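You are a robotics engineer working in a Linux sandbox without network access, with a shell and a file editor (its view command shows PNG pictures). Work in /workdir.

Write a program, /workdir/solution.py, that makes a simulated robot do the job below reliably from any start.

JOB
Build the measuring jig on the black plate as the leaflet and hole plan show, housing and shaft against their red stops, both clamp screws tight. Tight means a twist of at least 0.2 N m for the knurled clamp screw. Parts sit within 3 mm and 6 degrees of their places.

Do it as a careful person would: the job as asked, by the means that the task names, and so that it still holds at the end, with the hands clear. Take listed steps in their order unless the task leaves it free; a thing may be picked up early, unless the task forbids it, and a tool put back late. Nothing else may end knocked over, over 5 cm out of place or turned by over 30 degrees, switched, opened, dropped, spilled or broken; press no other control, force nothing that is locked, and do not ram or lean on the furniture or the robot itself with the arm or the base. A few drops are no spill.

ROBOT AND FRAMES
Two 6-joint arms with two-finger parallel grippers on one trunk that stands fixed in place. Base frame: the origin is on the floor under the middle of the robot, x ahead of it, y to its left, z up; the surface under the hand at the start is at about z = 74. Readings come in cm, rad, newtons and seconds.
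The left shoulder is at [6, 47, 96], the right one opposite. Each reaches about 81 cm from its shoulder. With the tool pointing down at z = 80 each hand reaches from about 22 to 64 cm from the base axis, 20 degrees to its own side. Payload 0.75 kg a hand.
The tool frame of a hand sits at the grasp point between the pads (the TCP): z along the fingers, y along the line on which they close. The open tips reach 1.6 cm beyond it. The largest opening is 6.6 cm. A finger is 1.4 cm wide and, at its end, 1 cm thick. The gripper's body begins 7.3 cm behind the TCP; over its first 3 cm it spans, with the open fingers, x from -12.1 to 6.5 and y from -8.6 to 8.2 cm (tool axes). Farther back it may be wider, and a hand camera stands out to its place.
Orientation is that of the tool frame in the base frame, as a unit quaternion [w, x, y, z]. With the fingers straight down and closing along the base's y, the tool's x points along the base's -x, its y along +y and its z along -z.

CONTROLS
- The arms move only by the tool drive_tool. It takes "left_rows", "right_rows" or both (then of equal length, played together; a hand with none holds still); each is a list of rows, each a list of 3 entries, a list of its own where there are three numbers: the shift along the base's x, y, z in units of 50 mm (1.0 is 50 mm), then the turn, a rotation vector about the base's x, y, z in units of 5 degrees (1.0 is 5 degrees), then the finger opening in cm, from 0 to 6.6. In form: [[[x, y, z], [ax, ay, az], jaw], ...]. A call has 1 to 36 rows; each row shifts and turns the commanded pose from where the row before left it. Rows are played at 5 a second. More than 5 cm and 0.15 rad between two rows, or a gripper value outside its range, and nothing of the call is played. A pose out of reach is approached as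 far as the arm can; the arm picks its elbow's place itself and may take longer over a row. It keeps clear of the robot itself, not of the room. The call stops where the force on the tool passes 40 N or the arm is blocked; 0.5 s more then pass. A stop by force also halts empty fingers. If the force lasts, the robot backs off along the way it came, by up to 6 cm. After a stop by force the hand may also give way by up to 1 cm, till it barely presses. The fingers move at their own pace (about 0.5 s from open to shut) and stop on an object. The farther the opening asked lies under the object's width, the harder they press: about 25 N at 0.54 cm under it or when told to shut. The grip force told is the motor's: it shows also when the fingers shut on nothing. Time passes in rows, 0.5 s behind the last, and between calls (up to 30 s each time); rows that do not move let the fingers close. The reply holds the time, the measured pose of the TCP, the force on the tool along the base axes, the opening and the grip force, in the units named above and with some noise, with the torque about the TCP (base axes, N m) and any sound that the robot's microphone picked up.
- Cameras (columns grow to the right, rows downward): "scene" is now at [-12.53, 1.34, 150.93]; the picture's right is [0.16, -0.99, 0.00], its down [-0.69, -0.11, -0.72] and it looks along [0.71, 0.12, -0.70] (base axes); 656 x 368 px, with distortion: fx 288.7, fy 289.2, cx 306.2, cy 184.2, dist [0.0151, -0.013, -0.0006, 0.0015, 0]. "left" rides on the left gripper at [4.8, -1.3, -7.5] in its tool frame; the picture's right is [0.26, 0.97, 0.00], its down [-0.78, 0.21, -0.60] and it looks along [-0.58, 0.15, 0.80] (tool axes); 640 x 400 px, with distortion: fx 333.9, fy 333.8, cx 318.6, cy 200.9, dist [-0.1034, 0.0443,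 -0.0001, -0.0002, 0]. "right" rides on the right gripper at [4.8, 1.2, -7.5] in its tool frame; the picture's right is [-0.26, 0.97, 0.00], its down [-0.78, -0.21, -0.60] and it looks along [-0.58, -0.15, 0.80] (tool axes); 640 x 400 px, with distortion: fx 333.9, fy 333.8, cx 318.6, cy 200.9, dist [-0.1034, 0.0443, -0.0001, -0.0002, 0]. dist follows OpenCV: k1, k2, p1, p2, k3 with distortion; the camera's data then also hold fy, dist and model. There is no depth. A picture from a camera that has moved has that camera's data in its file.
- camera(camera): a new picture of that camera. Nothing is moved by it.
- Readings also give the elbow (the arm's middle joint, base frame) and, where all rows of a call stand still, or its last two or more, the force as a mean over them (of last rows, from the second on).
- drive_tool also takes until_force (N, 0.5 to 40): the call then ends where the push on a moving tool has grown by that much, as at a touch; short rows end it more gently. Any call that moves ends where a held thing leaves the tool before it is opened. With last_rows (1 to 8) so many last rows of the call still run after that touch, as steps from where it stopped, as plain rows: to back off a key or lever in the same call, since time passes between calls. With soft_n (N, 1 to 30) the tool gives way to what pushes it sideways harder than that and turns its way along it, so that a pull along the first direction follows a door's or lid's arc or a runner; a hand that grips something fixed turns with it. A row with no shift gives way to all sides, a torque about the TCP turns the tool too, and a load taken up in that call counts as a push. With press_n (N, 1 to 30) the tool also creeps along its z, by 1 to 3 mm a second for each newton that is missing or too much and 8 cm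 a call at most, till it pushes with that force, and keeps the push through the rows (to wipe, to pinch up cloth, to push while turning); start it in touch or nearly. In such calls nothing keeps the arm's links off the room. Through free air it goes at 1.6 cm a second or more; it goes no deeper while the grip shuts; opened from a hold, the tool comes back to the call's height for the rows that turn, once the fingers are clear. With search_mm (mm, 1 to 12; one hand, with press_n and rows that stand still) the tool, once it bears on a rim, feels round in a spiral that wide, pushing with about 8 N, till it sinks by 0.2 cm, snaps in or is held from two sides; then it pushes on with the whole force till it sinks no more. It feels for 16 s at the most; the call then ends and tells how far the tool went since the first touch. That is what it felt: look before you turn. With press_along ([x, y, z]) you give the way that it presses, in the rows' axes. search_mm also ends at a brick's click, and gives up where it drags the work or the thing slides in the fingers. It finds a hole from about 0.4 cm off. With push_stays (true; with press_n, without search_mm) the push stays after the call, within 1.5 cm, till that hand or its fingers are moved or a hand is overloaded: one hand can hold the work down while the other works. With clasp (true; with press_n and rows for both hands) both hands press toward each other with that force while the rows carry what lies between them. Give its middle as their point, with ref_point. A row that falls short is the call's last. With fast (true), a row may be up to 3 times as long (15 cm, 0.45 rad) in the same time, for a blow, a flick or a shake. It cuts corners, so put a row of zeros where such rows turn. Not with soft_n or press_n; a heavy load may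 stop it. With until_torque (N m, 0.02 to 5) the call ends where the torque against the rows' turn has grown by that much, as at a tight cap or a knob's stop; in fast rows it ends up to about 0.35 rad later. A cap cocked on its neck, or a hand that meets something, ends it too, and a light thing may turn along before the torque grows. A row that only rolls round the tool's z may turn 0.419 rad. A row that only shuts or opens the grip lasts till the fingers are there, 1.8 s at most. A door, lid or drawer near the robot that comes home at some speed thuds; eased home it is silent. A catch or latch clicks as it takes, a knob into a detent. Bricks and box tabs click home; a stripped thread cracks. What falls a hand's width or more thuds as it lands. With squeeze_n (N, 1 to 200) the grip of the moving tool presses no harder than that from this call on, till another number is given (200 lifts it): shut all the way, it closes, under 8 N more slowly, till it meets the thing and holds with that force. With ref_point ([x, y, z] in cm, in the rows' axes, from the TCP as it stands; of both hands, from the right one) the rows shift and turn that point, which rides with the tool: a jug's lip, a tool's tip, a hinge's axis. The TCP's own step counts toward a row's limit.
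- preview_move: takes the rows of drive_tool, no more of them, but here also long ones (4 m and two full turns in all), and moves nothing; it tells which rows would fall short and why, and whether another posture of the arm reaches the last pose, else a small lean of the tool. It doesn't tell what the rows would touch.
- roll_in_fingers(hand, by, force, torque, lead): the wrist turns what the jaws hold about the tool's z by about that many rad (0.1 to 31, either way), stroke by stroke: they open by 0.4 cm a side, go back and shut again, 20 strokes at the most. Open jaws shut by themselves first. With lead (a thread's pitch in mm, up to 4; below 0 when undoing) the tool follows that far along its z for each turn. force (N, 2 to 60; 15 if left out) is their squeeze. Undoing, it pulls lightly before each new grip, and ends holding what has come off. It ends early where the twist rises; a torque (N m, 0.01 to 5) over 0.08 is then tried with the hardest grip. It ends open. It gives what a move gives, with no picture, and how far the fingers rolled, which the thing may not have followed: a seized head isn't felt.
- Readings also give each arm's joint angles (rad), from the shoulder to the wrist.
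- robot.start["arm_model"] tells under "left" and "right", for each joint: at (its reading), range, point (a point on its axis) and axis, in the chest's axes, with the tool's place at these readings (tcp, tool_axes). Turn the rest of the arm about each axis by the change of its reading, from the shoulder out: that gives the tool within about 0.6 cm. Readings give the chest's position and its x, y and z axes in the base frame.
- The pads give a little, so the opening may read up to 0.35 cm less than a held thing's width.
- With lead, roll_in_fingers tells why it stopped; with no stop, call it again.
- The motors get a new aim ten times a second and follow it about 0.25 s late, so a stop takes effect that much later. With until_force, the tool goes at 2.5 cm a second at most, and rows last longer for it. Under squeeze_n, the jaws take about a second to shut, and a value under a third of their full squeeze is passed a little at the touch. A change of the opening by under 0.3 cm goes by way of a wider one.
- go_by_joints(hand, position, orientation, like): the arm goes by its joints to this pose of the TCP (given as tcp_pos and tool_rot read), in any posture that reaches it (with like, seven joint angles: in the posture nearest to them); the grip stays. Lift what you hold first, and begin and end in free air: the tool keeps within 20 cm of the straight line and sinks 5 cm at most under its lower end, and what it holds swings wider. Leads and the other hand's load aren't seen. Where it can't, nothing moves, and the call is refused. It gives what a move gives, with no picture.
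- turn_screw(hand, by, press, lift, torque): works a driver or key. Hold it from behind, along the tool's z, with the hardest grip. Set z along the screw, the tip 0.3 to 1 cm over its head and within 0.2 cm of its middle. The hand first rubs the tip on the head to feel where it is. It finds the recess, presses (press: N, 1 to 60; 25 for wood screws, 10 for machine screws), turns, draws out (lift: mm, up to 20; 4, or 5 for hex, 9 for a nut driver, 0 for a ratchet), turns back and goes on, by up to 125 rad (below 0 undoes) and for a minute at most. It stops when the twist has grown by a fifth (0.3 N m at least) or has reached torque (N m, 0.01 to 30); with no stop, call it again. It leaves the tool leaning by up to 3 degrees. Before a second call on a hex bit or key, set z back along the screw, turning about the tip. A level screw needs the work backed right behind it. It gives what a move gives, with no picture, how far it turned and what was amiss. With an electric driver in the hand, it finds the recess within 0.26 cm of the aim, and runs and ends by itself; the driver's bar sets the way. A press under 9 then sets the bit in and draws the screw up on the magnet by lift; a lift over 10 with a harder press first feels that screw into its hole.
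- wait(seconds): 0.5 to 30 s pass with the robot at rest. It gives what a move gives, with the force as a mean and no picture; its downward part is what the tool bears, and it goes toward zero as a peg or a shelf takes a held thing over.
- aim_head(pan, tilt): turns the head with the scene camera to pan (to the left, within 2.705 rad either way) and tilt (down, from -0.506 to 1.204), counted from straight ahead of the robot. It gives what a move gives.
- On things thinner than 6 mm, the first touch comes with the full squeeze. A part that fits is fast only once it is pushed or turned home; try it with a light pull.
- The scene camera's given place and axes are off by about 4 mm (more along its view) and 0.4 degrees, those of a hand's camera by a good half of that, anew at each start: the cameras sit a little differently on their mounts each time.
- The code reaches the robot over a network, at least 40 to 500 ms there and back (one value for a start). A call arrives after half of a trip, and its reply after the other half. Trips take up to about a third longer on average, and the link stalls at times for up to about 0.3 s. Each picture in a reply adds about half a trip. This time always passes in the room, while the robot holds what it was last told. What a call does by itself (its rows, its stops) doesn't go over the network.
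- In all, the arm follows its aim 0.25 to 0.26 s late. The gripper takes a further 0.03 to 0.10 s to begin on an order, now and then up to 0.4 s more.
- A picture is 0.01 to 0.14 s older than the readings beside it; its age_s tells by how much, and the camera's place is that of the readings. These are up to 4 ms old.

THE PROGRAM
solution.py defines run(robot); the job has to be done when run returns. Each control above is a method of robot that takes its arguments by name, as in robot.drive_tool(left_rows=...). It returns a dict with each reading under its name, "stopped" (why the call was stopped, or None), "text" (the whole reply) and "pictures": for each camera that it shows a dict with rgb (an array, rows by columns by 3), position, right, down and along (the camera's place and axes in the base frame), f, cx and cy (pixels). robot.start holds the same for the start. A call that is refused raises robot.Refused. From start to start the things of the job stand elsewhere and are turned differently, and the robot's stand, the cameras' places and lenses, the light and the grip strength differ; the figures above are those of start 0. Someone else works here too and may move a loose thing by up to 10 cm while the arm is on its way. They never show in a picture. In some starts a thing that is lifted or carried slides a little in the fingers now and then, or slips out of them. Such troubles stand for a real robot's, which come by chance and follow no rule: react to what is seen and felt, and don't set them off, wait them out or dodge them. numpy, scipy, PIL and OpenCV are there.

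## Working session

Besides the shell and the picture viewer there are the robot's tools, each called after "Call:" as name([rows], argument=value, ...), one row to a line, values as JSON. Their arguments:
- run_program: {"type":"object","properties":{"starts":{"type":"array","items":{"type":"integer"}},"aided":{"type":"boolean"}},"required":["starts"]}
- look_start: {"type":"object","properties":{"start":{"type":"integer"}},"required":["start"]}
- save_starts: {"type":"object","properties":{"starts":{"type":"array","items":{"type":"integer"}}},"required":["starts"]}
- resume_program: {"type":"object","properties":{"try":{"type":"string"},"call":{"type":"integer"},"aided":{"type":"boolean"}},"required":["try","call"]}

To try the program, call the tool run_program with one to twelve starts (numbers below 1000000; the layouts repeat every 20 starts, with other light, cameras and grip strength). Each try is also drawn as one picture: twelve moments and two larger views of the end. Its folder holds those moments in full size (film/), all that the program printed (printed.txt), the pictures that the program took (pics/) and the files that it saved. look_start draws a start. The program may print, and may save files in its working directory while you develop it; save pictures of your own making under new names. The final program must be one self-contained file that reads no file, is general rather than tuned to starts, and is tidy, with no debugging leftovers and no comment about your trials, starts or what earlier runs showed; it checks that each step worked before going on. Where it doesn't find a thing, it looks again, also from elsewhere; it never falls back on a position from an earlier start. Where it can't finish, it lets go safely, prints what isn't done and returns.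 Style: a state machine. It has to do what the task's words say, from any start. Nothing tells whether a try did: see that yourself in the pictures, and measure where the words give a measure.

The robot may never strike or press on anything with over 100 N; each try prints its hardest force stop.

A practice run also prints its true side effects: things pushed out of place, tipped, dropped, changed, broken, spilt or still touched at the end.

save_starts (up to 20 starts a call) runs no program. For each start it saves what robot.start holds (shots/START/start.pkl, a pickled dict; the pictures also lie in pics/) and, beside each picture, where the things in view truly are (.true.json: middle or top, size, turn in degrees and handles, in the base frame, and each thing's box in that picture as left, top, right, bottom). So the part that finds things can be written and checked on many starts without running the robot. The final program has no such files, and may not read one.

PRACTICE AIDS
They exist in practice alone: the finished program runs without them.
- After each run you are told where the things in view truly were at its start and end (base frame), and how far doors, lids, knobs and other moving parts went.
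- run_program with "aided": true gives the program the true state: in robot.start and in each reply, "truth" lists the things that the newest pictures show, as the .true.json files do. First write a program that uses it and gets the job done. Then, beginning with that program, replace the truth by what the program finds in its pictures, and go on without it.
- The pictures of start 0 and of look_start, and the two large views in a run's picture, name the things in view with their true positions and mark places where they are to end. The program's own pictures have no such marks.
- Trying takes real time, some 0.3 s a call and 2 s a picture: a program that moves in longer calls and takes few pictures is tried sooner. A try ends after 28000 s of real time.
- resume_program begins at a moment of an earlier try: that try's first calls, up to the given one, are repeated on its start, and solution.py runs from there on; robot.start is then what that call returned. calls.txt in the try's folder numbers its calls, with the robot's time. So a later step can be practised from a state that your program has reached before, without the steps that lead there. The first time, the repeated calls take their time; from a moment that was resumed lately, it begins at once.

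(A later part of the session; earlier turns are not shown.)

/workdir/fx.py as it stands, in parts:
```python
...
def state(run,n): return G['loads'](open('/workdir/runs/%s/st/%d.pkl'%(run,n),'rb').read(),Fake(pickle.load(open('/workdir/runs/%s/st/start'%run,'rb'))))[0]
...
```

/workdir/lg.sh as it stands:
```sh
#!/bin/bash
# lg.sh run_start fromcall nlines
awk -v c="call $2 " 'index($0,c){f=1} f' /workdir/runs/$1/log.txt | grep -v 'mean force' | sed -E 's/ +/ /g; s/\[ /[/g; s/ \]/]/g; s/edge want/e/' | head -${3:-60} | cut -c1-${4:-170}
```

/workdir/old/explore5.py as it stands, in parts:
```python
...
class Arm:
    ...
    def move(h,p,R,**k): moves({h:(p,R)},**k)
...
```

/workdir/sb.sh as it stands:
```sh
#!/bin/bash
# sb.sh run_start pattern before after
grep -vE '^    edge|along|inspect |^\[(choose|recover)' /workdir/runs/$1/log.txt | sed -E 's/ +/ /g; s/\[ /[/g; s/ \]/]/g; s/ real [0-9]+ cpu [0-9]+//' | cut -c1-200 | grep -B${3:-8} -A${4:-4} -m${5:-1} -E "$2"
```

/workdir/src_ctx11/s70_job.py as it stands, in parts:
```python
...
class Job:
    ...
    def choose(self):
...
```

```bash
cd /workdir; export OPENBLAS_NUM_THREADS=1; cat > t.py <<'E'
from fx import *
import resource,time
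print('rss0',resource.getrusage(0).ru_maxrss/1e3)
j=state('018_start29',460)
print('rss1',resource.getrusage(0).ru_maxrss/1e3)
t=time.time(); s=j.choose(); print(s.__name__,time.time()-t,j.move and (j.move.thing.kind.name,j.move.cost))
print('rss2',resource.getrusage(0).ru_maxrss/1e3)
E
timeout 300 python3 -u t.py; for r in runs/018_*; do echo $r $(tail -1 $r/log.txt | cut -c1-100); done; du -sh runs; df -h /workdir | tail -1
```

```text
rss0 181.852
rss1 181.852
fetch 3.6706085205078125 ('reference ball', np.float64(1.927383431837795))
rss2 620.876
runs/018_start10 END 1840 209 3305.8 4126.7802720069885 75.087681742
runs/018_start12 END 1628 225 2889.5 3898.468652009964 79.79735962
runs/018_start2 END 1903 255 2945.3 4060.7657346725464 84.436434822
runs/018_start21 END 1509 187 2342.3 3319.058590888977 70.147270985
runs/018_start23 END 1450 198 2734.0 3659.314203977585 80.12940926
runs/018_start26 END 1736 222 3431.7 4514.391416311264 76.067156203
runs/018_start27 END 1397 190 2424.1 3472.0113689899445 79.541556491
runs/018_start29 [choose] call 460 pic 79 sim 695 real 991 cpu 30
runs/018_start33 END 1557 219 2886.5 3943.977972984314 96.175664863
runs/018_start35 END 1432 198 2325.6 3163.355371952057 72.103036988
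runs/018_start36 END 1364 188 2562.9 3777.3174068927765 73.14086305
runs/018_start38 END 1354 184 2241.4 3076.688714981079 75.649194938
2.3G	runs
/dev/vda        252G  3.9G   78G   5% /
```

```bash
cd /workdir; cat src/s20_arm.py src/s40_scene.py
```

```text
# ---------------------------------------------------------------------------------------------
# One arm: its calibrated model and a controller that allows for the friction in its joints
# ---------------------------------------------------------------------------------------------

FULL_OPENING = 6.6
READ_JOINTS = [0, 1, 3, 4, 5, 6]
SAGGING_JOINTS = [1, 2, 3, 4]
OFFSETS, LENS, SAG, FOOT = slice(0, 6), slice(6, 12), slice(12, 16), slice(16, 22)
ERROR_SPREAD = np.repeat([0.04, 0.18, 0.004, 0.002, 0.35, 0.005], [6, 3, 3, 4, 3, 3])
WAIST, UPPER_JOINT, ELBOW, EASY_JOINTS = 0, 1, 2, [0, 3, 4, 5]
WAG, SHOULDER_END = 0.01, 1.405
LAG_RANGE = np.array([0.006, 0.03, 0.02, 0.008, 0.008, 0.008])


class Setback(Exception):
    """A step did not work; the state machine looks again and tries anew."""


def camera_pose(picture):
    """Where the robot says that the camera of this picture is, in the base frame."""
    axes = np.array([picture['right'], picture['down'], picture['along']]).T
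    return pose_from(Rotation.from_matrix(axes).as_matrix(), picture['position'])


class Arm:
    """`errors` holds how far the joints' readings, the camera's mount and the arm's foot are off,
    and how much the links sag. `trim` is what the latest sight of the plate added to the joints."""

    def __init__(self, robot, side):
        self.robot, self.side = robot, side
        chest = np.array(robot.start['chest position'])
        self.shoulder = shift(*(chest + robot.start['arm_model'][side]['point'][1]))
        self.mount = inverse(self.read_tool(robot.start)) @ camera_pose(robot.start['pictures'][side])
        self.base = np.eye(4)
        self.errors, self.trim = np.zeros(len(ERROR_SPREAD)), np.zeros(6)
        self.load, self.jaw = 0.0, FULL_OPENING
        self.held, self.grip = None, None
        self.lag_learnt = np.zeros((2, 6))
        self.take(robot.start)
        self.aim, self.aim_known, self.elbow_rests = self.joints.copy(), False, False

    def read_tool(self, reply):
        w, x, y, z = reply[self.side + '_tool_rot']
        return pose_from(Rotation.from_quat([x, y, z, w]).as_matrix(), reply[self.side + '_tcp_pos'])

    def take(self, reply):
        self.reply = reply
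        self.joints = backward(inverse(self.shoulder) @ self.read_tool(reply))
        self.opening = reply[self.side + '_opening']

    def bending(self, joints, errors, load):
        angles = np.zeros(np.shape(joints)) + errors[OFFSETS]
        angles[..., SAGGING_JOINTS] += errors[SAG] * weight_torques(joints, load)[..., SAGGING_JOINTS]
        return angles

    def foot(self, base, errors):
        return nudged(base @ self.shoulder, errors[FOOT])

    def tool(self, joints=None):
        """True pose of the tool in the world at these readings."""
        joints = self.joints if joints is None else joints
        return self.foot(self.base, self.errors) @ forward(joints + self.trim + self.bending(joints, self.errors, self.load))

    def joints_for(self, tool):
        """The readings at which the tool truly has this pose."""
        true = backward(inverse(self.foot(self.base, self.errors)) @ tool)
        joints = true - self.trim - self.bending(true - self.errors[OFFSETS], self.errors, self.load)
        joints[..., 2] = np.where(true[..., 2] > 0, joints[..., 2], 0.0)
        return joints

    def lens(self, errors=None):
        """True pose of the camera in the tool frame."""
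        return nudged(self.mount, (self.errors if errors is None else errors)[LENS])

    def lag(self, joints, way):
        """How far the command must lie from the joints for them to slide the given way (-1 or 1); at 0
        friction holds them most surely."""
        torque = weight_torques(joints, self.load)
        middle = torque * [0, -2.65, -1.6, 0, -1.0, 0] + [0, -6, 0, 0, 0, 0]
        half = np.abs(torque) * [0, 1.45, 2.3, 0, 1.0, 0] + [2, 8.5, 1, 2.5, 2.5, 2.5]
        return (middle + way * half) / 1000 + (self.lag_learnt[1] * (1 + way) + self.lag_learnt[0] * (1 - way)) / 2

    def play(self, aims, jaws=None, **options):
        """Send the command through these joint angles, one to a row unless that is too long a step.
        Returns whether all rows were played."""
        jaws = np.full(len(aims), self.jaw) if jaws is None else jaws
        rows = []
        for aim, jaw in zip(np.minimum(aims, np.where(np.arange(6) == UPPER_JOINT, SHOULDER_END, np.inf)), jaws):
            for count in itertools.count(2):
                poses = forward(np.linspace(self.aim, aim, count))
                steps = gap(poses[:-1], poses[1:])
                if length(steps[:, :3]).max() < 4.5 and length(steps[:, 3:]).max() < 0.14:
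                    break
            rows += [[(step[:3] / 5).tolist(), (step[3:] / DEG / 5).tolist(), float(jaw)] for step in steps]
            self.aim = aim
        self.jaw = float(jaws[-1])
        for first in range(0, len(rows), 36):
            self.take(self.robot.drive_tool(**{self.side + '_rows': rows[first:first + 36]}, **options))
            if self.reply['stopped'] or any('out of reach' in key or 'fall' in key for key in self.reply):
                self.lose_aim()
                return False
        return True

    def lose_aim(self):
        self.aim = self.joints + self.lag(self.joints, 0)
        self.aim_known = False

    def find_aim(self):
        """In free air: set the command to a known pose close to where the hand is. Rows only give
        steps, so a stop or the sum of many small errors leaves the command unknown."""
        joints = self.aim if self.aim_known else np.clip(self.joints + self.lag(self.joints, -1), JOINT_LOW, JOINT_HIGH - 0.01)
        tool = self.shoulder @ forward(joints)
        x, y, z, w = Rotation.from_matrix(tool[:3, :3]).as_quat()
        try:
            before = self.joints
            self.take(self.robot.go_by_joints(hand=self.side, position=place(tool).tolist(), orientation=[w, x, y, z],
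                                              like=self.reply[self.side + '_joint angles']))
            LOG('    sync', self.aim_known, (self.joints - before) * 1000, self.lag_learnt.ravel() * 1000)
        except self.robot.Refused as trouble:
            LOG('   !! refused', trouble)
            return
        self.aim, self.aim_known, self.elbow_rests = joints, True, False

    def follow(self, path, learn=True, **options):
        """Lead the joints through these readings. Each joint's slack is taken up before it turns."""
        before, self.elbow_rests = self.joints, False
        path = np.vstack([before, path])
        lag = np.clip(self.aim - before, self.lag(before, -1), self.lag(before, 1))
        aims, way = [], np.zeros(6)
        for k in range(1, len(path)):
            ahead = path[min(k + 2, len(path) - 1)] - path[k - 1]
            way = np.where(np.abs(ahead) > 0.0006, np.sign(ahead), way)
            lag = np.where(way != 0, self.lag(path[k], way), lag)
            if k == 1 and len(path) > 2:
                aims.append(before + lag)
            aims.append(path[k] + lag)
        if not self.play(aims + aims[-1:], **options):
            return False
        if learn:
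            self.learn(path[-1], way)
        return True

    def learn(self, wanted, way):
        """After a move through free air: correct the lags by what the joints fell short."""
        miss = np.clip(wanted - self.joints, -0.01, 0.01) * [0.5, 0.6, 0.6, 0.4, 0.4, 0.4]
        self.lag_learnt = np.clip(self.lag_learnt + np.array([way < -0.9, way > 0.9]) * miss, -LAG_RANGE, LAG_RANGE)

    def insist(self, played):
        if not played:
            raise Setback('the %s arm was stopped: %s' % (self.side, self.reply['stopped'] or 'out of reach'))

    def line(self, goal, pace=0.6):
        """Readings along the straight way from the tool's pose to the goal, `pace` cm to a row."""
        start = self.tool()
        step = gap(start, goal)
        count = int(max(length(step[:3]) / pace, length(step[3:]) / 0.1)) + 1
        return self.joints_for(np.array([nudged(start, step * k / count) for k in range(1, count + 1)]))

    def slide(self, goal, pace=0.6, **options):
        path = self.line(goal, pace)
        if (path[:, 2] < 0.15).any() or (np.abs(path[:, 5]) > 3.04).any():
            raise Setback('a move would leave the reach of the arm')
        self.insist(self.follow(path, **options))

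    def edge(self, point, target, upright=True, learn=True, wag=0.0):
        """One small step of `point` (a pose in the tool frame) toward the target. The elbow rests, and
        so does the stiff shoulder unless the step is to go up or down. The waist may wag on the way."""
        now, free = self.tool() @ point, EASY_JOINTS + [UPPER_JOINT] if upright else EASY_JOINTS
        rates = gap(now, self.tool(self.joints + 0.001 * np.eye(6)[free]) @ point) / 0.001
        weights = np.array([1, 1, 1 if upright else 0.1, 1.5, 1.5, 1.5])
        step = np.zeros(6)
        step[free] = np.linalg.lstsq(np.vstack([rates.T * weights[:, None], 0.6 * np.eye(len(free))]),
                                     np.r_[gap(now, target) * weights, np.zeros(len(free))], rcond=None)[0]
        way, wanted = np.clip(step / 0.002, -1, 1), self.joints + step
        if upright:
            way[UPPER_JOINT] = np.sign(step[UPPER_JOINT])
        if wag:
            way[WAIST] = 1
        aim = wanted + self.lag(wanted, way)
        aim[ELBOW] = self.aim[ELBOW] if self.elbow_rests else aim[ELBOW]
        self.insist(self.play(aim + np.outer([0, wag, 0, -wag, -wag, 0] if wag else [0, 0], np.eye(6)[WAIST])))
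        self.elbow_rests = True
        if learn:
            self.learn(wanted, way)
        LOG('    edge', 'want', gap(now, target)[:3] * 10, 'left', gap(self.tool() @ point, target) * [10, 10, 10, 57, 57, 57], 'F', self.reply[self.side + '_ft_force'], 'dq', (wanted - self.joints) * 1000, learn, wag)

    def settle(self, point, target, across=0.1, height=0.12, tries=6):
        """Correct until `point` is at the target, or the hand has come down on something."""
        heights = []
        for _ in range(tries):
            miss = gap(self.tool() @ point, target)
            heights.append(-miss[Z])
            if len(heights) > 2 and min(heights[-3:]) > max(height, heights[-3] - 0.06):
                break
            if length(miss[:2]) > 0.8 or length(miss[3:]) > 2.5 * DEG:
                self.slide(target @ inverse(point))
            elif abs(miss[Z]) > height or length(miss[:2]) > across:
                self.edge(point, target, abs(miss[Z]) > height)
            else:
                break

    def hoist(self, point, target):
        """Raise `point` to the height of the target, keeping it plumb under that."""
        for _ in range(9):
            below = gap(self.tool() @ point, target)[Z]
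            if below > 0.15:
                self.edge(point, moved(target, min(1.0 - below, 0.2) * UP), learn=False)

    def press(self, point, target, wag=0.0, enough=-0.6):
        """Lower `point` straight toward the target till it sinks no more, or is low enough; returns how far
        above the target that is."""
        height, stalls = gap(target, self.tool() @ point)[Z], 0
        while stalls < 3 and height > enough:
            lead = np.clip(0.6 * height, 0.3 + 0.1 * stalls, 0.7)
            self.edge(point, moved(target, (height - lead) * UP), learn=False, wag=wag * (stalls > 0 and height > 0.2))
            before, height = height, gap(target, self.tool() @ point)[Z]
            stalls = stalls + 1 + (height < 0.15) if before - height < 0.07 else 0
        return height

    def seek(self, point, mouth, short, aside, wag):
        """Draw `point` lightly over the surface, outward from `short` of the mouth of a hole, `aside` of it
        and wagging. Returns whether it has dropped in."""
        outward = unit((place(mouth) - place(self.base @ self.shoulder)) * [1, 1, 0])
        mouth, along, stalls = moved(mouth, aside * np.cross(UP, outward)), -short, 0
        self.settle(point, moved(mouth, along * outward + 0.3 * UP), 0.12, 0.22, 4)
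        miss = gap(mouth, self.tool() @ point)
        for _ in range(14):
            height = miss[Z]
            self.edge(point, moved(mouth, along * outward + (height - 0.3 - 0.04 * min(stalls, 3)) * UP), learn=False, wag=wag * (height < 0.22))
            miss = gap(mouth, self.tool() @ point)
            LOG('      along %.2f at %.2f %.2f h %.2f' % (along, miss[:3] @ outward, np.cross(outward, miss[:3])[Z], miss[Z]))
            if miss[Z] < -0.45:
                return True
            if height - miss[Z] < 0.07:
                stalls += 1
                along += 0.09 * (miss[Z] < 0.3)
                if stalls > 1 and max(along, miss[:3] @ outward) > 0.3:
                    break
        return False

    def relax(self):
        """Stop pushing on what the hand touches."""
        self.insist(self.play([self.joints + self.lag(self.joints, 0)] * 2))

    def set_jaw(self, opening, rows=3, **options):
        self.insist(self.play([self.aim] * rows, np.full(rows, opening), **options))


# ---------------------------------------------------------------------------------------------
# Colours, and the large things in the head camera's picture
# ---------------------------------------------------------------------------------------------

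def chroma(view):
    """Logarithms of red and of blue against green, and the brightness."""
    logs = np.log(view.smooth + 8)
    return logs[..., 0] - logs[..., 1], logs[..., 2] - logs[..., 1], view.smooth.mean(-1)


def table_cover(view):
    """How surely each pixel shows the table's teal mat."""
    red, blue, _ = chroma(view)
    return ramp(-red, 0.22, 0.36) * ramp(-np.abs(blue), -0.42, -0.28)


def seen_as(view, image):
    """The function that tells what the image, a map of the view, holds at points in space."""
    return lambda points: sample(image.astype(np.float32), view.pixels(points))


def best_pose(poses, probes):
    """The pose, among or close to these, at which each set of probe points gets most from its function."""
    for step in (None, 0.5, 0.2):
        if step:
            moves = grid(*[np.arange(-3, 4) * step] * 3)
            poses = best @ shift(moves[:, 0], moves[:, 1]) @ turn(Z, moves[:, 2] * 2 * DEG)
        scores = np.ones(len(poses))
        for points, function in probes:
            scores = scores * function(apply(poses, points)).mean(-1)
            keep = np.argsort(-scores)[:len(poses) // 4 + 300]
            poses, scores = poses[keep], scores[keep]
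        best = poses[0]
    return best, scores[0]


def frame_points(half_x, half_y, count):
    """Points round a rectangle."""
    along = np.linspace(-1, 1, count)
    return np.vstack([grid(along, [-1, 1], [0]), grid([-1, 1], along[1:-1], [0])]) * [half_x, half_y, 0]


def poses_on_table(height):
    spots = grid(np.arange(26, 96, 1.5), np.arange(-60, 61, 1.5), np.arange(-30, 31, 5))
    return shift(spots[:, 0], spots[:, 1], height) @ turn(Z, spots[:, 2] * DEG)


def find_plate(view, table_height):
    """The plate's pose in the view's frame: a dark rectangle with the mat around it. None if unsure."""
    mat, brightness = table_cover(view), chroma(view)[2]
    dark = (1 - mat) * ramp(-brightness / np.median(brightness[mat > 0.5]), -1.7, -1.1)
    probes = [(frame_points(10.6, 19, 4) + [-0.6, 0, -1], mat), (grid([-4.5, 1.5, 4.5], np.arange(-10.5, 11, 6), [0]), dark),
              (frame_points(7.6, 15.4, 9), 1 - mat), (frame_points(9.8, 17.8, 9) + [-0.8, 0, 0], mat)]
    pose, score = best_pose(poses_on_table(table_height - TABLE), [(points, seen_as(view, image)) for points, image in probes])
    return pose if score > 0.25 else None


def find_sheets(view, plate):
    """The poses of the leaflet and the hole plan: pale borders that lean back behind the plate."""
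    mat, (red, blue, brightness) = table_cover(view), chroma(view)
    pale = ramp(-np.hypot(red, blue), -0.35, -0.2) * ramp(brightness / np.median(brightness[mat > 0.5]), 0.7, 1.1)
    face = turn(Y, -60 * DEG) @ shift(x=14.85)
    probes = [(grid([-1.6], np.linspace(-19, 19, 7), [0]), mat), (apply(face, frame_points(14.0, 20.2, 7)), pale),
              (apply(face, frame_points(15.9, 22.0, 7)), 1 - pale), (apply(face, grid([-13.8, -9, -3], np.linspace(-19, 19, 7), [0])), 1 - mat)]
    poses, sheets = poses_on_table(plate[Z, 3] + TABLE), []
    poses = poses[poses[:, X, 3] > plate[X, 3] + 6]
    for _ in range(2):
        pose, score = best_pose(poses, [(points, seen_as(view, image)) for points, image in probes])
        if score > 0.25:
            sheets.append(pose)
        poses = poses[length(place(poses) - place(pose)) > 30]
    return sheets


def bare_mat(views):
    """A map of where any of the views shows the mat itself."""
    def cover(spots):
        spots = np.c_[spots, np.full(len(spots), TABLE)]
        return np.max([seen_as(view, table_cover(view))(spots) * view.inside(view.pixels(spots))
                       * (unit(spots - place(view.pose))[:, Z] < -0.35) for view in views], 0)

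    bare = Lookup(cover, [-45, -90], [65, 90], 0.4)
    bare.values = cv2.morphologyEx(bare.values, cv2.MORPH_OPEN, np.ones((3, 3)))
    return bare


def mat_outline(bare, known):
    """Corners (x, y) of the mat, as far as it is known or the map shows it."""
    cover = cv2.morphologyEx(np.uint8(bare.values > 0.5), cv2.MORPH_OPEN, np.ones((5, 5)))
    _, labels, stats, _ = cv2.connectedComponentsWithStats(cover)
    areas = stats[1:, cv2.CC_STAT_AREA]
    points = np.vstack([known, bare.points[np.isin(labels, 1 + np.nonzero(areas > 0.1 * areas.max(initial=0))[0]).ravel()]])
    return points[ConvexHull(points).vertices]


def within(outline, points, margin):
    planes = ConvexHull(outline).equations
    return (planes[:, :2] @ points[:, :2].T + planes[:, 2:]).max(0) < -margin


def settle_sheet(pose, bare):
    """Move a sheet to where the bare mat ends before it and beside it."""
    def rim(offset):
        return np.vstack([grid([-offset], np.linspace(-20, 20, 21), [0]), grid([1, 2, 3, 4], [-21 - offset, 21 + offset], [0])])

    moves = grid(np.arange(-3, 3.1, 0.75), np.arange(-3, 3.1, 0.75), np.arange(-10, 11, 2.5) * DEG)
    probes = [(np.vstack([rim(0.4), rim(1.0)]), lambda points: 0.5 + bare(points)),
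              (np.vstack([rim(-0.4), rim(-1.0)]), lambda points: 1.1 - bare(points))]
    return best_pose(pose @ shift(moves[:, 0], moves[:, 1]) @ turn(Z, moves[:, 2]), probes)[0]
```

```bash
cd /workdir; for r in 10 21 33; do echo == $r; ./sb.sh 018_start$r 'passed its limit' 10 6 2; done
```

```text
== 10
 in hand 0.82 0.82 10.3 [-0.11 -0.22 -0.14 -0.14 0.54 0.04] 1.47
 pressed -0.08 [0.91 -0.28 -0.76 0.72 0.58 -0.12]
 trim 19 [-0.26 -0.04 -0.14 0.01 -0.01 -0.04]
 confirm 0.89 10.9 [-0.09 -0.02 0.55 -0.08 -0.43 0.] []
 truth [-6. 3. 1.3] yaw 153.0 tilt 0 est-true [-0.19 -0. 0.55]
[fetch] call 567 pic 89 sim 1042 reference ball [-3.63 19.97 -1.08] > the mat left cost 11.5 lean 2d w1.8
 sync True [0.67 0.01 -1.51 -3.86 0.18 8.86] [-0.32 0.21 -1.09 1.97 1.51 -1.32 0.42 1.78 -0.34 1.44 1.31 -1.19]
 locate ['0.90', '0.93', '0.93'] [-0.93 0.5 -0.23 0.24 -1.9 -0.26] [-1.63 20.3 -1.17]
 locate ['0.92', '0.61', '0.96', '0.96'] [0.2 0.13 -0.5 -0. 0.01 -0.19] [-1.61 20.31 -1.22]
 locate ['0.93', '0.97', '0.97'] [0.2 -0.07 -0.35 -0. 0.01 -0.06] [-1.59 20.31 -1.26]
 !! 580 stopped in row 1 (left hand): the force on the tool passed its limit at 46 N (the readings are from after the stop); the commanded pose is now the measured one {'stopped in row 1 (left hand)':
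SETBACK the left arm was stopped: stopped in row 1 (left hand): the force on the tool passed its limit at 46 N (the readings are from after the stop); the commanded pose is now the measured one
 truth [-3.6 20. -1.1] yaw -89.0 tilt 89 est-true [-0.85 0.48 -1.59]
[inspect] call 580 pic 92 sim 1064 
 sync False [-0.65 -0.04 -8.76 1.11 -4.65 -1.06] [-0.13 0.21 6.04 2.89 -8. -0.46 -0.89 22.6 -6.9 0.52 0.98 8.]
 trim 24 [0.92 -0.5 0.44 0.03 0.02 -0.]
 sync True [0.06 -1.27 0.78 0.18 0.39 -0.36] [-0.7 0.21 8.82 -1.07 -6.91 0.93 -0.89 16.6 -6.9 0.52 0.98 8.]
 trim 31 [-0.95 -0.37 -0.62 0.03 0.26 -0.32]
== 21
[fetch] call 699 pic 109 sim 1013 housing [-12.2 -24.3 -0.62] > the rests left cost 3.7 lean 40c w3.5
 sync True [0.11 -0.55 -5.31 -0. 3.03 -0.42] [-1.6 -1.86 4.2 -0.42 -4.42 -2.48 0.14 -0.92 -2.44 0.19 -0.47 -1.31]
 sync True [-1.2 -12.98 5.32 -0.06 -0.34 0.82] [-1.27 6.05 -2.96 1.79 -1.6 -0.58 -2.62 2.24 -1.97 4.5 2.54 -0.64]
 locate ['0.81', '0.85', '0.85'] [0.62 -0.39 -0.24 0.18 -0.3 -0.22] [-11.67 -22.83 -2.05]
 locate ['0.83', '0.87', '0.87'] [-0.03 -0.23 -0.02 0. 0.02 0.02] [-11.67 -22.86 -2.05]
 locate ['0.82', '0.85', '0.85'] [0.06 -0.21 0.08 0. -0.01 0.01] [-11.67 -22.88 -2.05]
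 grip [-0. 0. -0.6 0. 0.1 0.] 3.54 3.5
 truth [-12.2 -24.3 -0.6] yaw -73.0 tilt 0 est-true [0.57 -0.85 -0.46]
[put] call 723 pic 112 sim 1047 lean 40c
 sync True [-0.86 -4.32 0.28 5.11 -0.41 -4.85] [1.33 6.05 -1.62 -2.23 1.77 0.58 -1.5 3.24 -0.89 1.61 1.95 1.66]
 !! 726 stopped in row 5 (left hand): the force on the tool passed its limit at 40 N (the readings are from after the stop); the commanded pose is now the measured one {'stopped in row 5 (left hand)':
SETBACK the left arm was stopped: stopped in row 5 (left hand): the force on the tool passed its limit at 40 N (the readings are from after the stop); the commanded pose is now the measured one
 truth [-12.2 -24.3 -0.6] yaw -73.0 tilt 0 est-true [0.57 -0.85 -0.46]
 sync False [-0.21 -1.47 2.15 -0.62 -4.04 -3.7] [1.33 6.05 -1.62 -2.23 1.77 0.58 -1.5 3.24 -0.89 1.61 1.95 1.66]
 !! 729 stopped in row 5 (left hand): the force on the tool passed its limit at 40 N (the readings are from after the stop); the commanded pose is now the measured one {'stopped in row 5 (left hand)':
SETBACK the left arm was stopped: stopped in row 5 (left hand): the force on the tool passed its limit at 40 N (the readings are from after the stop); the commanded pose is now the measured one
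 sync False [-0.33 -2.41 4.12 -0.33 -9.3 3.67] [1.33 6.05 -1.62 -2.23 1.77 0.58 -1.5 3.24 -0.89 1.61 1.95 1.66]
 no rings 25
== 33
[fetch] call 589 pic 95 sim 1052 housing [-4.35 -26.19 -0.64] > the rests left cost 3.9 lean 40c w3.5
 sync True [0.21 -2.28 1.78 -0.64 -2.39 -1.44] [-1.69 -3.36 0.09 -3.02 1.77 -1.43 0.38 -2.84 -0.82 -0.48 0.38 0.16]
 sync True [3. -9.12 3.27 2.17 1.86 2.19] [-1.29 -0.38 1.16 -0.66 1.84 1.05 2.57 -3.93 -3.07 -2.92 -0.2 1.15]
 locate ['0.87', '0.90', '0.91'] [-1.62 0.34 1.27 0.65 0.25 -0.38] [-2.97 -26.55 -1.9]
 locate ['0.86', '0.89', '0.89'] [-0.01 0.09 -0.02 0.04 0.04 0.05] [-2.97 -26.54 -1.9]
 locate ['0.82', '0.86', '0.86'] [0.75 -0.92 -0.52 -0.04 -0.1 -0.28] [-2.9 -26.63 -1.95]
 grip [-1.19 0. 1.42 0. -0.3 0.] 3.51 3.5
 truth [-4.4 -26.2 -0.6] yaw -159.0 tilt 0 est-true [-0.33 -0.43 0.46]
[put] call 613 pic 98 sim 1093 lean 40c
 sync True [-0.44 1.46 -8.89 -0.82 7.39 1.2] [-1.04 -0.24 -1.59 -1.36 -2.45 5.23 2.04 -1.78 -8.93 -3.4 0.15 2.69]
 !! 616 stopped in row 6 (left hand): the force on the tool passed its limit at 40 N (the readings are from after the stop); the commanded pose is now the measured one {'stopped in row 6 (left hand)':
SETBACK the left arm was stopped: stopped in row 6 (left hand): the force on the tool passed its limit at 40 N (the readings are from after the stop); the commanded pose is now the measured one
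 truth [-4.4 -26.2 -0.6] yaw -159.0 tilt 0 est-true [-0.33 -0.43 0.46]
 sync False [-0.37 2.14 -18.12 -4.26 8.5 4.31] [-1.04 -0.24 -1.59 -1.36 -2.45 5.23 2.04 -1.78 -8.93 -3.4 0.15 2.69]
 no rings 25
 in hand 0.83 0.83 25.5 [0.12 0.63 0.22 -0.54 -1.72 0.12] 3.52
 laid -0.04 [0.73 -1.81 -0.26 -0.58 -0.07 0.17]
 no rings 28
```

```bash
cd /workdir; cat src/s50_cell.py
```

```text
# ---------------------------------------------------------------------------------------------
# The robot among the things: safe ways and good places to look from
# ---------------------------------------------------------------------------------------------

TABLE_HEIGHT = 74.0
SKY = 9.0
PARKED = np.array([0.0, -0.15, 2.1, 0.0, 1.19, 0.0])


def headings():
    """Orientations of the tool to look with, for an arm that reaches out along x."""
    angles = np.vstack([grid([0], [0], np.arange(0, 360, 40)),
                        grid([0, -50, 50, -100, 100], [22, 42], np.arange(0, 360, 40))]) * DEG
    return turn(Z, angles[:, 0]) @ turn(Y, -angles[:, 1]) @ FINGERS_DOWN @ turn(Z, angles[:, 2] + angles[:, 0])


HEADINGS = headings()


def within_limits(joints, margin=0.0):
    return ((joints >= JOINT_LOW + margin) & (joints <= JOINT_HIGH - margin)).all(-1)


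def joint_path(arm, stations):
    """Readings from one station to the next, a row apart; slower toward the end."""
    path = []
    for start, end in zip(stations[:-1], stations[1:]):
        probe = arm.tool(np.linspace(start, end, 6))
        steps = gap(probe[:-1], probe[1:])
        count = max(length(steps[:, :3]).sum() / 3.8, length(steps[:, 3:]).sum() / 0.125, np.abs(end - start).max() / 0.15)
        path += list(np.linspace(start, end, int(count) + 2)[1:])
    before = path[-2] if len(path) > 1 else stations[0]
    return np.array(path[:-1] + [0.3 * before + 0.7 * path[-1], path[-1]])


class Cell:
    """Only one arm is out at a time; the other is parked over its own side of the table."""

    def __init__(self, robot):
        self.robot = robot
        self.arms = [Arm(robot, side) for side in ('left', 'right')]
        for arm in self.arms:
            arm.base = shift(z=TABLE - TABLE_HEIGHT)
        self.calibration, self.working = None, None
        self.sheets, self.things, self.views = [], [], []
        self.mat, self.seen_mat, self.lost = None, PLATE.corners[:, :2], None

    def bodies(self, but=None):
        return bodies_of(thing for thing in self.things if thing is not but)

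    def walls(self, arm):
        """What stands higher than the work."""
        base = self.arms[0].base
        bodies = [(SHEET, pose) for pose in self.sheets] + [(DECK, base)] + [(TURRET, base @ one.shoulder) for one in self.arms]
        return bodies + [(PARKED_ARM, base @ one.shoulder) for one in self.arms if one is not arm]

    def outline(self, arm):
        """Points of the hand and of what it holds, and the room that they need."""
        points, needs = hand_points(arm.opening)
        if arm.held is None:
            return points, needs
        skin = apply(arm.grip, arm.held.shape.skin[::3])
        return np.vstack([points, skin]), np.r_[needs, np.full(len(skin), 0.1)]

    def rise(self, arm):
        """Lift the hand above the work: straight up, or else from the shoulder."""
        missing = SKY - apply(arm.tool(), self.outline(arm)[0])[:, Z].min()
        if missing > 1.0:
            path = arm.line(shift(z=missing) @ arm.tool(), 1.5)
            if not within_limits(path, -0.08).all():
                path = np.linspace(arm.joints, arm.joints - [0, missing / 40, 0, 0, 0, 0], len(path) + 1)[1:]
            arm.insist(arm.follow(path, learn=False) or not arm.reply['stopped'])

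    def travel(self, arm, goal):
        """Go to these readings through the free air above the work."""
        if self.working not in (None, arm):
            self.park(self.working)
        self.working = arm
        self.rise(arm)
        arm.find_aim()
        points, needs = self.outline(arm)
        ends = np.array([arm.joints, goal])
        raised, folded = ends - [0, 0.17, 0, 0, 0, 0], ends.copy()
        folded[:, 1:3] = PARKED[1:3] - [0.1, 0.2]
        ways = []
        for vias in ([], raised[:1], raised[1:], raised, folded[:1], folded[1:], folded):
            path = joint_path(arm, [ends[0], *vias, goal])
            room = clearance(arm.tool(np.vstack([ends[0], path])), points, needs + 1.5, self.walls(arm), SKY - 2.5)
            ways.append((min(room.min() - min(room[0], room[-1], 0) + 0.4, 0), -len(ways), path))
            if ways[-1][0] == 0:
                break
        shortfall, _, path = max(ways, key=lambda way: way[:2])
        if shortfall < -1.2:
            raise Setback('no free way for the %s arm' % arm.side)
        arm.insist(arm.follow(path))

    def park(self, arm):
        self.working = arm
        arm.trim = np.zeros(6)
        self.travel(arm, PARKED)
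        self.working = None

    def draw_back(self):
        """From the start poses: fold each arm toward its own shoulder first, then swing it out."""
        for arm in self.arms:
            arm.find_aim()
            arm.follow(joint_path(arm, [arm.joints, np.r_[arm.joints[0], PARKED[1:]] - [0, 0.05, 0.1, 0, 0, 0]]), learn=False)
        for arm in self.arms:
            self.park(arm)

    def head_view(self, base):
        picture = self.robot.camera(camera='scene')['pictures']['scene']
        return View(picture, base @ camera_pose(picture))

    def find_work(self):
        """Find the plate, the sheets and the mat with the head camera, make the plate the world, and
        calibrate both arms on it."""
        for pan, tilt in ((0, 0.8), (0.3, 0.72), (-0.3, 0.72), (0, 0.6), (0, 0.95)):
            self.robot.aim_head(pan=pan, tilt=tilt)
            view = self.head_view(np.eye(4))
            plate = find_plate(view, TABLE_HEIGHT)
            sheets = [] if plate is None else find_sheets(view, plate)
            if len(sheets) == 2:
                break
        else:
            raise Setback('the plate and its sheets do not show')
        self.calibration, self.views = Calibration(self.arms, inverse(plate)), []
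        for arm in self.arms:
            self.sheets = [arm.base @ sheet for sheet in sheets]
            self.calibrate(arm)
        view.pose = arm.base @ view.pose
        self.sheets, self.mat = [arm.base @ sheet for sheet in sheets], mat_outline(bare_mat([view]), self.seen_mat)

    def viewpoints(self, arm, targets, distance, margin=0.0):
        """Readings from which the hand's camera looks down at one of the targets from about that far."""
        away = targets - place(arm.foot(arm.base, arm.errors))
        tools = (turn(Z, np.arctan2(away[:, Y], away[:, X]))[:, None] @ HEADINGS).reshape(-1, 4, 4)
        cameras = tools @ arm.lens()
        along = cameras[:, :3, Z]
        tools[:, :3, 3] = np.repeat(targets, len(HEADINGS), 0) - distance * along - place(cameras)
        points, needs = (values[::4] for values in hand_points(FULL_OPENING))
        lowest = tools[:, Z, 3] + (tools[:, Z, :3] @ points.T).min(1)
        tools[:, :3, 3] += along * (np.maximum(SKY + margin - lowest, 0) / np.minimum(along[:, Z], -0.1))[:, None]
        joints = arm.joints_for(tools)
        good = within_limits(joints, 0.1) & (along[:, Z] < -0.55)
        good[good] = clearance(tools[good], points, needs + 2 + margin, self.walls(arm), -np.inf) > 0
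        return joints[good]

    def sights(self, arm, tools, spots, opening=FULL_OPENING):
        """For each pose of the tool and each spot: how well the spot shows, and the direction to it."""
        local = apply(inverse(tools), spots)
        camera = Camera(self.robot.start['pictures'][arm.side], arm.lens())
        seen = camera.inside(camera.pixels(local), 25)
        seen[seen] = ~hidden(finger_bodies(np.eye(4), opening), place(camera.pose), local[seen], 0.3)
        sight = spots - place(tools @ camera.pose)[:, None]
        return seen * np.minimum((22 / length(sight)) ** 2, 1.5) * ramp(-unit(sight)[..., Z], 0.35, 0.65), unit(sight)

    def look_from(self, arm, joints):
        self.travel(arm, joints)
        arm.set_jaw(FULL_OPENING, 1 if arm.opening > FULL_OPENING - 0.3 else 4)
        return HandView(arm)

    def sight_plate(self, view):
        """Add the view to the calibration if it shows the plate's rings."""
        settled = self.calibration.count(view.arm) >= 3
        guess = view.pose if settled else guess_from_lattice(view)
        found = None if guess is None else pose_from_rings(view, guess, PLAIN_HOLES, (1.0, 0.05), 8)
        if found is not None:
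            self.calibration.add(view.arm, *found[:2])
            for one in self.views + [view]:
                one.update()

    def calibrate(self, arm, wanted=5):
        """Look at the plate from postures that differ as much as they can."""
        taken = []
        while self.calibration.count(arm) < wanted:
            if len(taken) == 3 * wanted:
                raise Setback('the %s camera does not find the holes of the plate' % arm.side)
            rough = self.calibration.count(arm) < 2
            joints = self.viewpoints(arm, grid([-2, 2], [-4, 0, 4], [0]), 25 if rough else 20, 6 if rough else 1)
            quality = self.sights(arm, arm.tool(joints), PLAIN_HOLES)[0].sum(1)
            merit = np.minimum(quality / quality.max(), 1.0 if rough else 0.65) * 6 - 0.25 * length(joints - arm.joints)
            if taken:
                merit += np.minimum(length((joints[:, None] - taken) * [2, 2, 2, 1.5, 1.5, 0.7]).min(1), 2.0)
            taken.append(joints[merit.argmax()])
            view = self.look_from(arm, taken[-1])
            self.sight_plate(view)
            self.views.append(view)

    def plan_views(self, spots, count, interest=1.0, seen=1.0, arms=None, distance=27.0):
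        """The (arm, readings) that add most to what the views so far, where `seen`, show of these spots."""
        targets = spots[np.unique((spots / 10).round(), axis=0, return_index=True)[1]] if len(spots) > 20 else spots.mean(0)[None]
        targets = targets + RANDOM.normal(size=targets.shape) * [1, 1, 0]
        choices = [(arm, self.viewpoints(arm, targets, distance)) for arm in arms or self.arms]
        choices = [(arm, joints[::len(joints) // 500 + 1]) for arm, joints in choices if len(joints)]
        if not choices:
            raise Setback('there is no place to look from')
        weights, ways = map(np.concatenate, zip(*[self.sights(arm, arm.tool(joints), spots) for arm, joints in choices]))
        choices = [(arm, one) for arm, joints in choices for one in joints]
        ease = np.array([(1.0 if self.working in (None, arm) else 0.8) / (1 + 0.03 * np.abs(one[3:] - PARKED[3:]).sum())
                         for arm, one in choices])
        known = np.tile(0.08 * np.eye(3), (len(spots), 1, 1))

        def learn(weight, way):
            known[:] += weight[:, None, None] * (np.eye(3) - way[:, :, None] * way[:, None, :])

        for view in self.views:
            weight, way = self.sights(view.arm, view.tool[None], spots)
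            learn(weight[0] * seen, way[0])
        chosen = []
        for _ in range(count):
            doubt = np.linalg.inv(known)
            gains = np.log1p(weights * (np.trace(doubt, 0, 1, 2) - np.einsum('csi,sij,csj->cs', ways, doubt, ways, optimize=True)))
            best = ((gains * interest).sum(1) * ease).argmax()
            learn(weights[best], ways[best])
            chosen.append(choices[best])
        return sorted(chosen, key=lambda choice: (choice[0] is not self.working, choice[0].side, abs(choice[1][0])))

    def open_mat(self, step):
        """Points over the mat, a little beyond its seen edges, that lie before the sheets and in reach."""
        spots = grid(np.arange(-40, 50, step), np.arange(-80, 80, step), [TABLE + 1])
        good = within(self.mat, spots, -1)
        good &= np.min([length(spots - place(arm.base @ arm.shoulder)) for arm in self.arms], 0) < 78
        for sheet in self.sheets:
            local = apply(inverse(sheet), spots)
            good &= (local[:, X] < -1) | ((np.abs(local[:, Y]) > 22) & (local[:, X] < 4))
        return spots[good]

    def glance(self, spots):
        """How much each spot calls for a closer look, judged by the head camera."""
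        if self.working:
            self.park(self.working)
        view = self.head_view(self.arms[0].base)
        clues = Clues(view, self.mat, self.walls(None), 1.0)
        for shape, pose in self.bodies():
            clues.explain(shape, pose, 'grey')
        around = (spots[:, None] + grid(*[np.linspace(-2, 2, 9)] * 2, [0])).reshape(-1, 3)
        weight, bare = clues.weigh(around, 'mat')[0], seen_as(view, table_cover(view))(around)
        clear = weight * (hidden(self.bodies(), place(view.pose), around, 1.0) == 0) > 0
        strange = ((bare < 0.5) * clear).reshape(len(spots), -1).sum(1)
        return 0.02 + 0.25 * (1 - clear.reshape(len(spots), -1).mean(1)) + np.interp(strange, [0, 4, 50, 81], [0, 1, 1, 0.3])

    def forget(self, thing):
        """The thing has to be found anew; most likely it is near where it was."""
        self.things.remove(thing)
        self.lost = thing

    def lacking(self, kinds):
        return [kind for kind in kinds if sum(thing.kind is kind for thing in self.things) < kind.count]

    def search(self, kinds, near=None, rounds=6):
        """Look until all things of these kinds are known: first around a place, if one is given, then
        everywhere, and again from other sides where something shows that isn't recognised."""
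        doubts = []
        for attempt in range(rounds):
            spots, centre, reach = self.open_mat(3.5), np.zeros(2), np.array([45.0, 75.0])
            if near is not None and attempt < 2:
                spots, centre, reach = spots[length(spots[:, :2] - near[:2]) < 13], near[:2], 18.0
                interest, count = 1 / (1 + (length(spots[:, :2] - centre) / 7) ** 2), 2
            else:
                interest, count = self.glance(spots), 3 if self.things else 10
            doubtful = np.any([length(spots[:, :2] - doubt) < 3 for doubt in doubts[:3]] + [np.zeros(len(spots), bool)], 0)
            plan = self.plan_views(spots, count, interest + 2 * doubtful, 1 - 0.8 * doubtful, distance=24 if doubts else 27)
            self.views += [self.look_from(arm, joints) for arm, joints in plan]
            if not self.things:
                bare = bare_mat(self.views)
                self.sheets = [settle_sheet(sheet, bare) for sheet in self.sheets]
            self.seen_mat = mat_outline(bare_mat(self.views), self.seen_mat)
            clues = [Clues(view, self.seen_mat, self.walls(view.arm)) for view in self.views]
            found, doubts = find_things(clues, self.things, centre, reach)
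            self.things += found
            LOG('search', attempt, len(self.views), [kind.name for kind in self.lacking(kinds)], np.array(doubts[:4]).round().tolist())
            if not self.lacking(kinds):
                return
        raise Setback('not found: ' + ', '.join(kind.name for kind in self.lacking(kinds)))
```

```bash
cd /workdir; ./lg.sh 018_start10 567 22 200; echo; ./lg.sh 018_start21 723 60 220 | grep -v "^ e " | head -40; sed -n 720,732p runs/018_start21/calls.txt
```

```text
[choose] call 567 pic 89 sim 1042 real 1390 cpu 40 
[fetch] call 567 pic 89 sim 1042 real 1392 cpu 42 reference ball [-3.63 19.97 -1.08] > the mat left cost 11.5 lean 2d w1.8
 sync True [0.67 0.01 -1.51 -3.86 0.18 8.86] [-0.32 0.21 -1.09 1.97 1.51 -1.32 0.42 1.78 -0.34 1.44 1.31 -1.19]
 locate ['0.90', '0.93', '0.93'] [-0.93 0.5 -0.23 0.24 -1.9 -0.26] [-1.63 20.3 -1.17]
 locate ['0.92', '0.61', '0.96', '0.96'] [0.2 0.13 -0.5 -0. 0.01 -0.19] [-1.61 20.31 -1.22]
 e [1.12 0.12 -12.23] left [0.75 0.58 -11.99 -0.11 -0.16 -0.73] F [-24.4, 11.2, 23.6] dq [1.19 21.24 1.74 0.63 -24.37 13.16] True 0.0
 e [0.75 0.58 -11.99] left [0.65 0.58 -11.89 -0.11 -0.16 -0.73] F [-12.5, 5.5, 26.6] dq [0.89 21.6 0.64 1.22 -22.55 11.5] True 0.0
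 locate ['0.93', '0.97', '0.97'] [0.2 -0.07 -0.35 -0. 0.01 -0.06] [-1.59 20.31 -1.26]
 !! 580 stopped in row 1 (left hand): the force on the tool passed its limit at 46 N (the readings are from after the stop); the commanded pose is now the measured one {'stopped in row 1 (left hand)':
SETBACK the left arm was stopped: stopped in row 1 (left hand): the force on the tool passed its limit at 46 N (the readings are from after the stop); the commanded pose is now the measured one
 truth [-3.6 20. -1.1] yaw -89.0 tilt 89 est-true [-0.85 0.48 -1.59]
[recover] call 580 pic 92 sim 1064 real 1410 cpu 43 
[choose] call 580 pic 92 sim 1064 real 1410 cpu 43 
[inspect] call 580 pic 92 sim 1064 real 1410 cpu 43 
 sync False [-0.65 -0.04 -8.76 1.11 -4.65 -1.06] [-0.13 0.21 6.04 2.89 -8. -0.46 -0.89 22.6 -6.9 0.52 0.98 8.]
 trim 24 [0.92 -0.5 0.44 0.03 0.02 -0.]
 sync True [0.06 -1.27 0.78 0.18 0.39 -0.36] [-0.7 0.21 8.82 -1.07 -6.91 0.93 -0.89 16.6 -6.9 0.52 0.98 8.]
 trim 31 [-0.95 -0.37 -0.62 0.03 0.26 -0.32]
 sync True [-0.26 1.18 -3.31 -0.04 2.13 0.17] [-0.69 0.21 11.87 -1.07 -6.91 0.93 -0.89 10.6 -6.9 0.47 -3.02 5.1]
 sync True [-2.6 -14.9 11.2 -2.13 -0.3 -1.83] [-1.49 4.32 3.15 1.63 -3.95 0. 0.92 4.15 -3.92 1.43 -0.61 -0.57]
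 trim 19 [0.1 0.15 -0.24 0.01 0.04 0.05]
 inspect stop pin A3 False 0.86 30.5 [0.03 -0.03 -0.04 0.05 -0.02 0.] []

[put] call 723 pic 112 sim 1047 real 1523 cpu 53 lean 40c
 sync True [-0.86 -4.32 0.28 5.11 -0.41 -4.85] [1.33 6.05 -1.62 -2.23 1.77 0.58 -1.5 3.24 -0.89 1.61 1.95 1.66]
 !! 726 stopped in row 5 (left hand): the force on the tool passed its limit at 40 N (the readings are from after the stop); the commanded pose is now the measured one {'stopped in row 5 (left hand)': 'the force on the t
SETBACK the left arm was stopped: stopped in row 5 (left hand): the force on the tool passed its limit at 40 N (the readings are from after the stop); the commanded pose is now the measured one
 truth [-12.2 -24.3 -0.6] yaw -73.0 tilt 0 est-true [0.57 -0.85 -0.46]
[recover] call 726 pic 112 sim 1052 real 1529 cpu 53 
 sync False [-0.21 -1.47 2.15 -0.62 -4.04 -3.7] [1.33 6.05 -1.62 -2.23 1.77 0.58 -1.5 3.24 -0.89 1.61 1.95 1.66]
 !! 729 stopped in row 5 (left hand): the force on the tool passed its limit at 40 N (the readings are from after the stop); the commanded pose is now the measured one {'stopped in row 5 (left hand)': 'the force on the t
SETBACK the left arm was stopped: stopped in row 5 (left hand): the force on the tool passed its limit at 40 N (the readings are from after the stop); the commanded pose is now the measured one
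[recover] call 729 pic 112 sim 1056 real 1533 cpu 54 
 sync False [-0.33 -2.41 4.12 -0.33 -9.3 3.67] [1.33 6.05 -1.62 -2.23 1.77 0.58 -1.5 3.24 -0.89 1.61 1.95 1.66]
 no rings 25
 in hand 0.78 0.78 21.9 [-0.53 -0.19 -0.21 -0.39 -1.22 -0.09] 3.54
 laid -0.06 [1.55 -0.64 -0.67 -0.72 -0.46 1.03]
 no rings 28
 locate ['0.85', '0.88', '0.88'] [-0.84 0.32 -0.02 0.72 0.35 -0.34] [-14.01 -12.75 -2.08]
[choose] call 742 pic 114 sim 1071 real 1555 cpu 54 
[inspect] call 742 pic 114 sim 1071 real 1555 cpu 54 
 sync True [-0.51 -4.25 0.14 0.82 -0.68 -1.86] [1.33 -1.94 -1.16 -6.57 0.64 0.57 0.57 0.13 0.69 -1.17 1.3 3.63]
 trim 30 [-0.01 -0.06 -0.15 -0.01 0.01 0.]
 sync True [0.42 6.2 -14.55 5.73 4.8 -13.99] [1.33 -1.94 3.79 -3.87 0.64 -0.26 0.85 -1.5 0.69 -1.17 0.31 3.63]
 trim 25 [0.01 -0.15 -0.02 -0.01 -0.05 0.01]
 sync True [3.31 -0.14 -1.31 1.63 -1.69 3.58] [-0.36 0.31 3.79 -3.87 1.6 -0.26 0.85 -1.5 -0.11 2.83 0.31 -0.37]
 sync True [-3.86 -6.42 4.24 0.02 0.19 0.14] [-3.98 2.89 4.2 -0.42 -3.28 -2.48 0.14 -0.92 -2.66 -0.65 -0.47 -2.91]
 trim 28 [0.14 -0.01 0.03 -0.02 0.03 0.01]
 inspect stop pin A9 False 0.89 14.7 [0.21 -0.05 0.04 0.12 1.04 -0.] []
 inspect stop pin A5 False 0.85 30.4 [0.03 -0.04 -0.08 0.1 0.04 -0.] []
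 inspect stop pin A3 False 0.86 30.5 [-0.04 -0.01 -0.05 -0.06 -0.17 0.] []
 inspect stop pin C2 False 0.86 30.6 [0.03 -0.05 -0.02 0.07 0.09 -0.] []
 inspect rest post B5 False 0.89 34.4 [0.06 -0.1 0.1 0.64 0.09 -0.] []
 inspect rest post B3 False 0.86 34.8 [0.08 -0.04 0.11 0.14 0.32 0.] []
 inspect rest post C4 False 0.88 34.8 [-0.01 0.04 0.11 -0.04 -0.13 0.] []
 inspect heel post E4 False 0.87 32.6 [-0.04 -0.07 0. 0.36 -0.16 -0.] []
 inspect heel post B7 False 0.87 33.3 [0.08 -0.08 0.04 0.29 0.18 -0.] []
 inspect shaft the vees False 0.84 68.6 [0.87 -0.09 0.06 -0. -0.06 0.09] [-0.87]
 inspect vee block B9 True 0.73 28.5 [-0.06 -0.03 0.13 0.36 -0.47 0.11] []
 inspect vee block D9 True 0.74 27.2 [-0.07 -0.03 0.14 0.29 -0.39 0.04] []
 inspect reference ball E1 False 0.70 26.3 [0.01 -0.02 -0.01 0.1 -0.08 -0.] []
 apart A9 -0.03
[choose] call 758 pic 117 sim 1107 real 1591 cpu 55 
720 1044.3 s drive_tool
721 1045.2 s drive_tool
722 1046.2 s drive_tool
723 1047.2 s drive_tool
724 1049.7 s drive_tool
725 1050.5 s go_by_joints
726 1052.1 s drive_tool
727 1053.2 s drive_tool
728 1054.1 s go_by_joints
729 1055.6 s drive_tool
730 1057.6 s drive_tool
731 1058.5 s go_by_joints
732 1060.5 s drive_tool
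```

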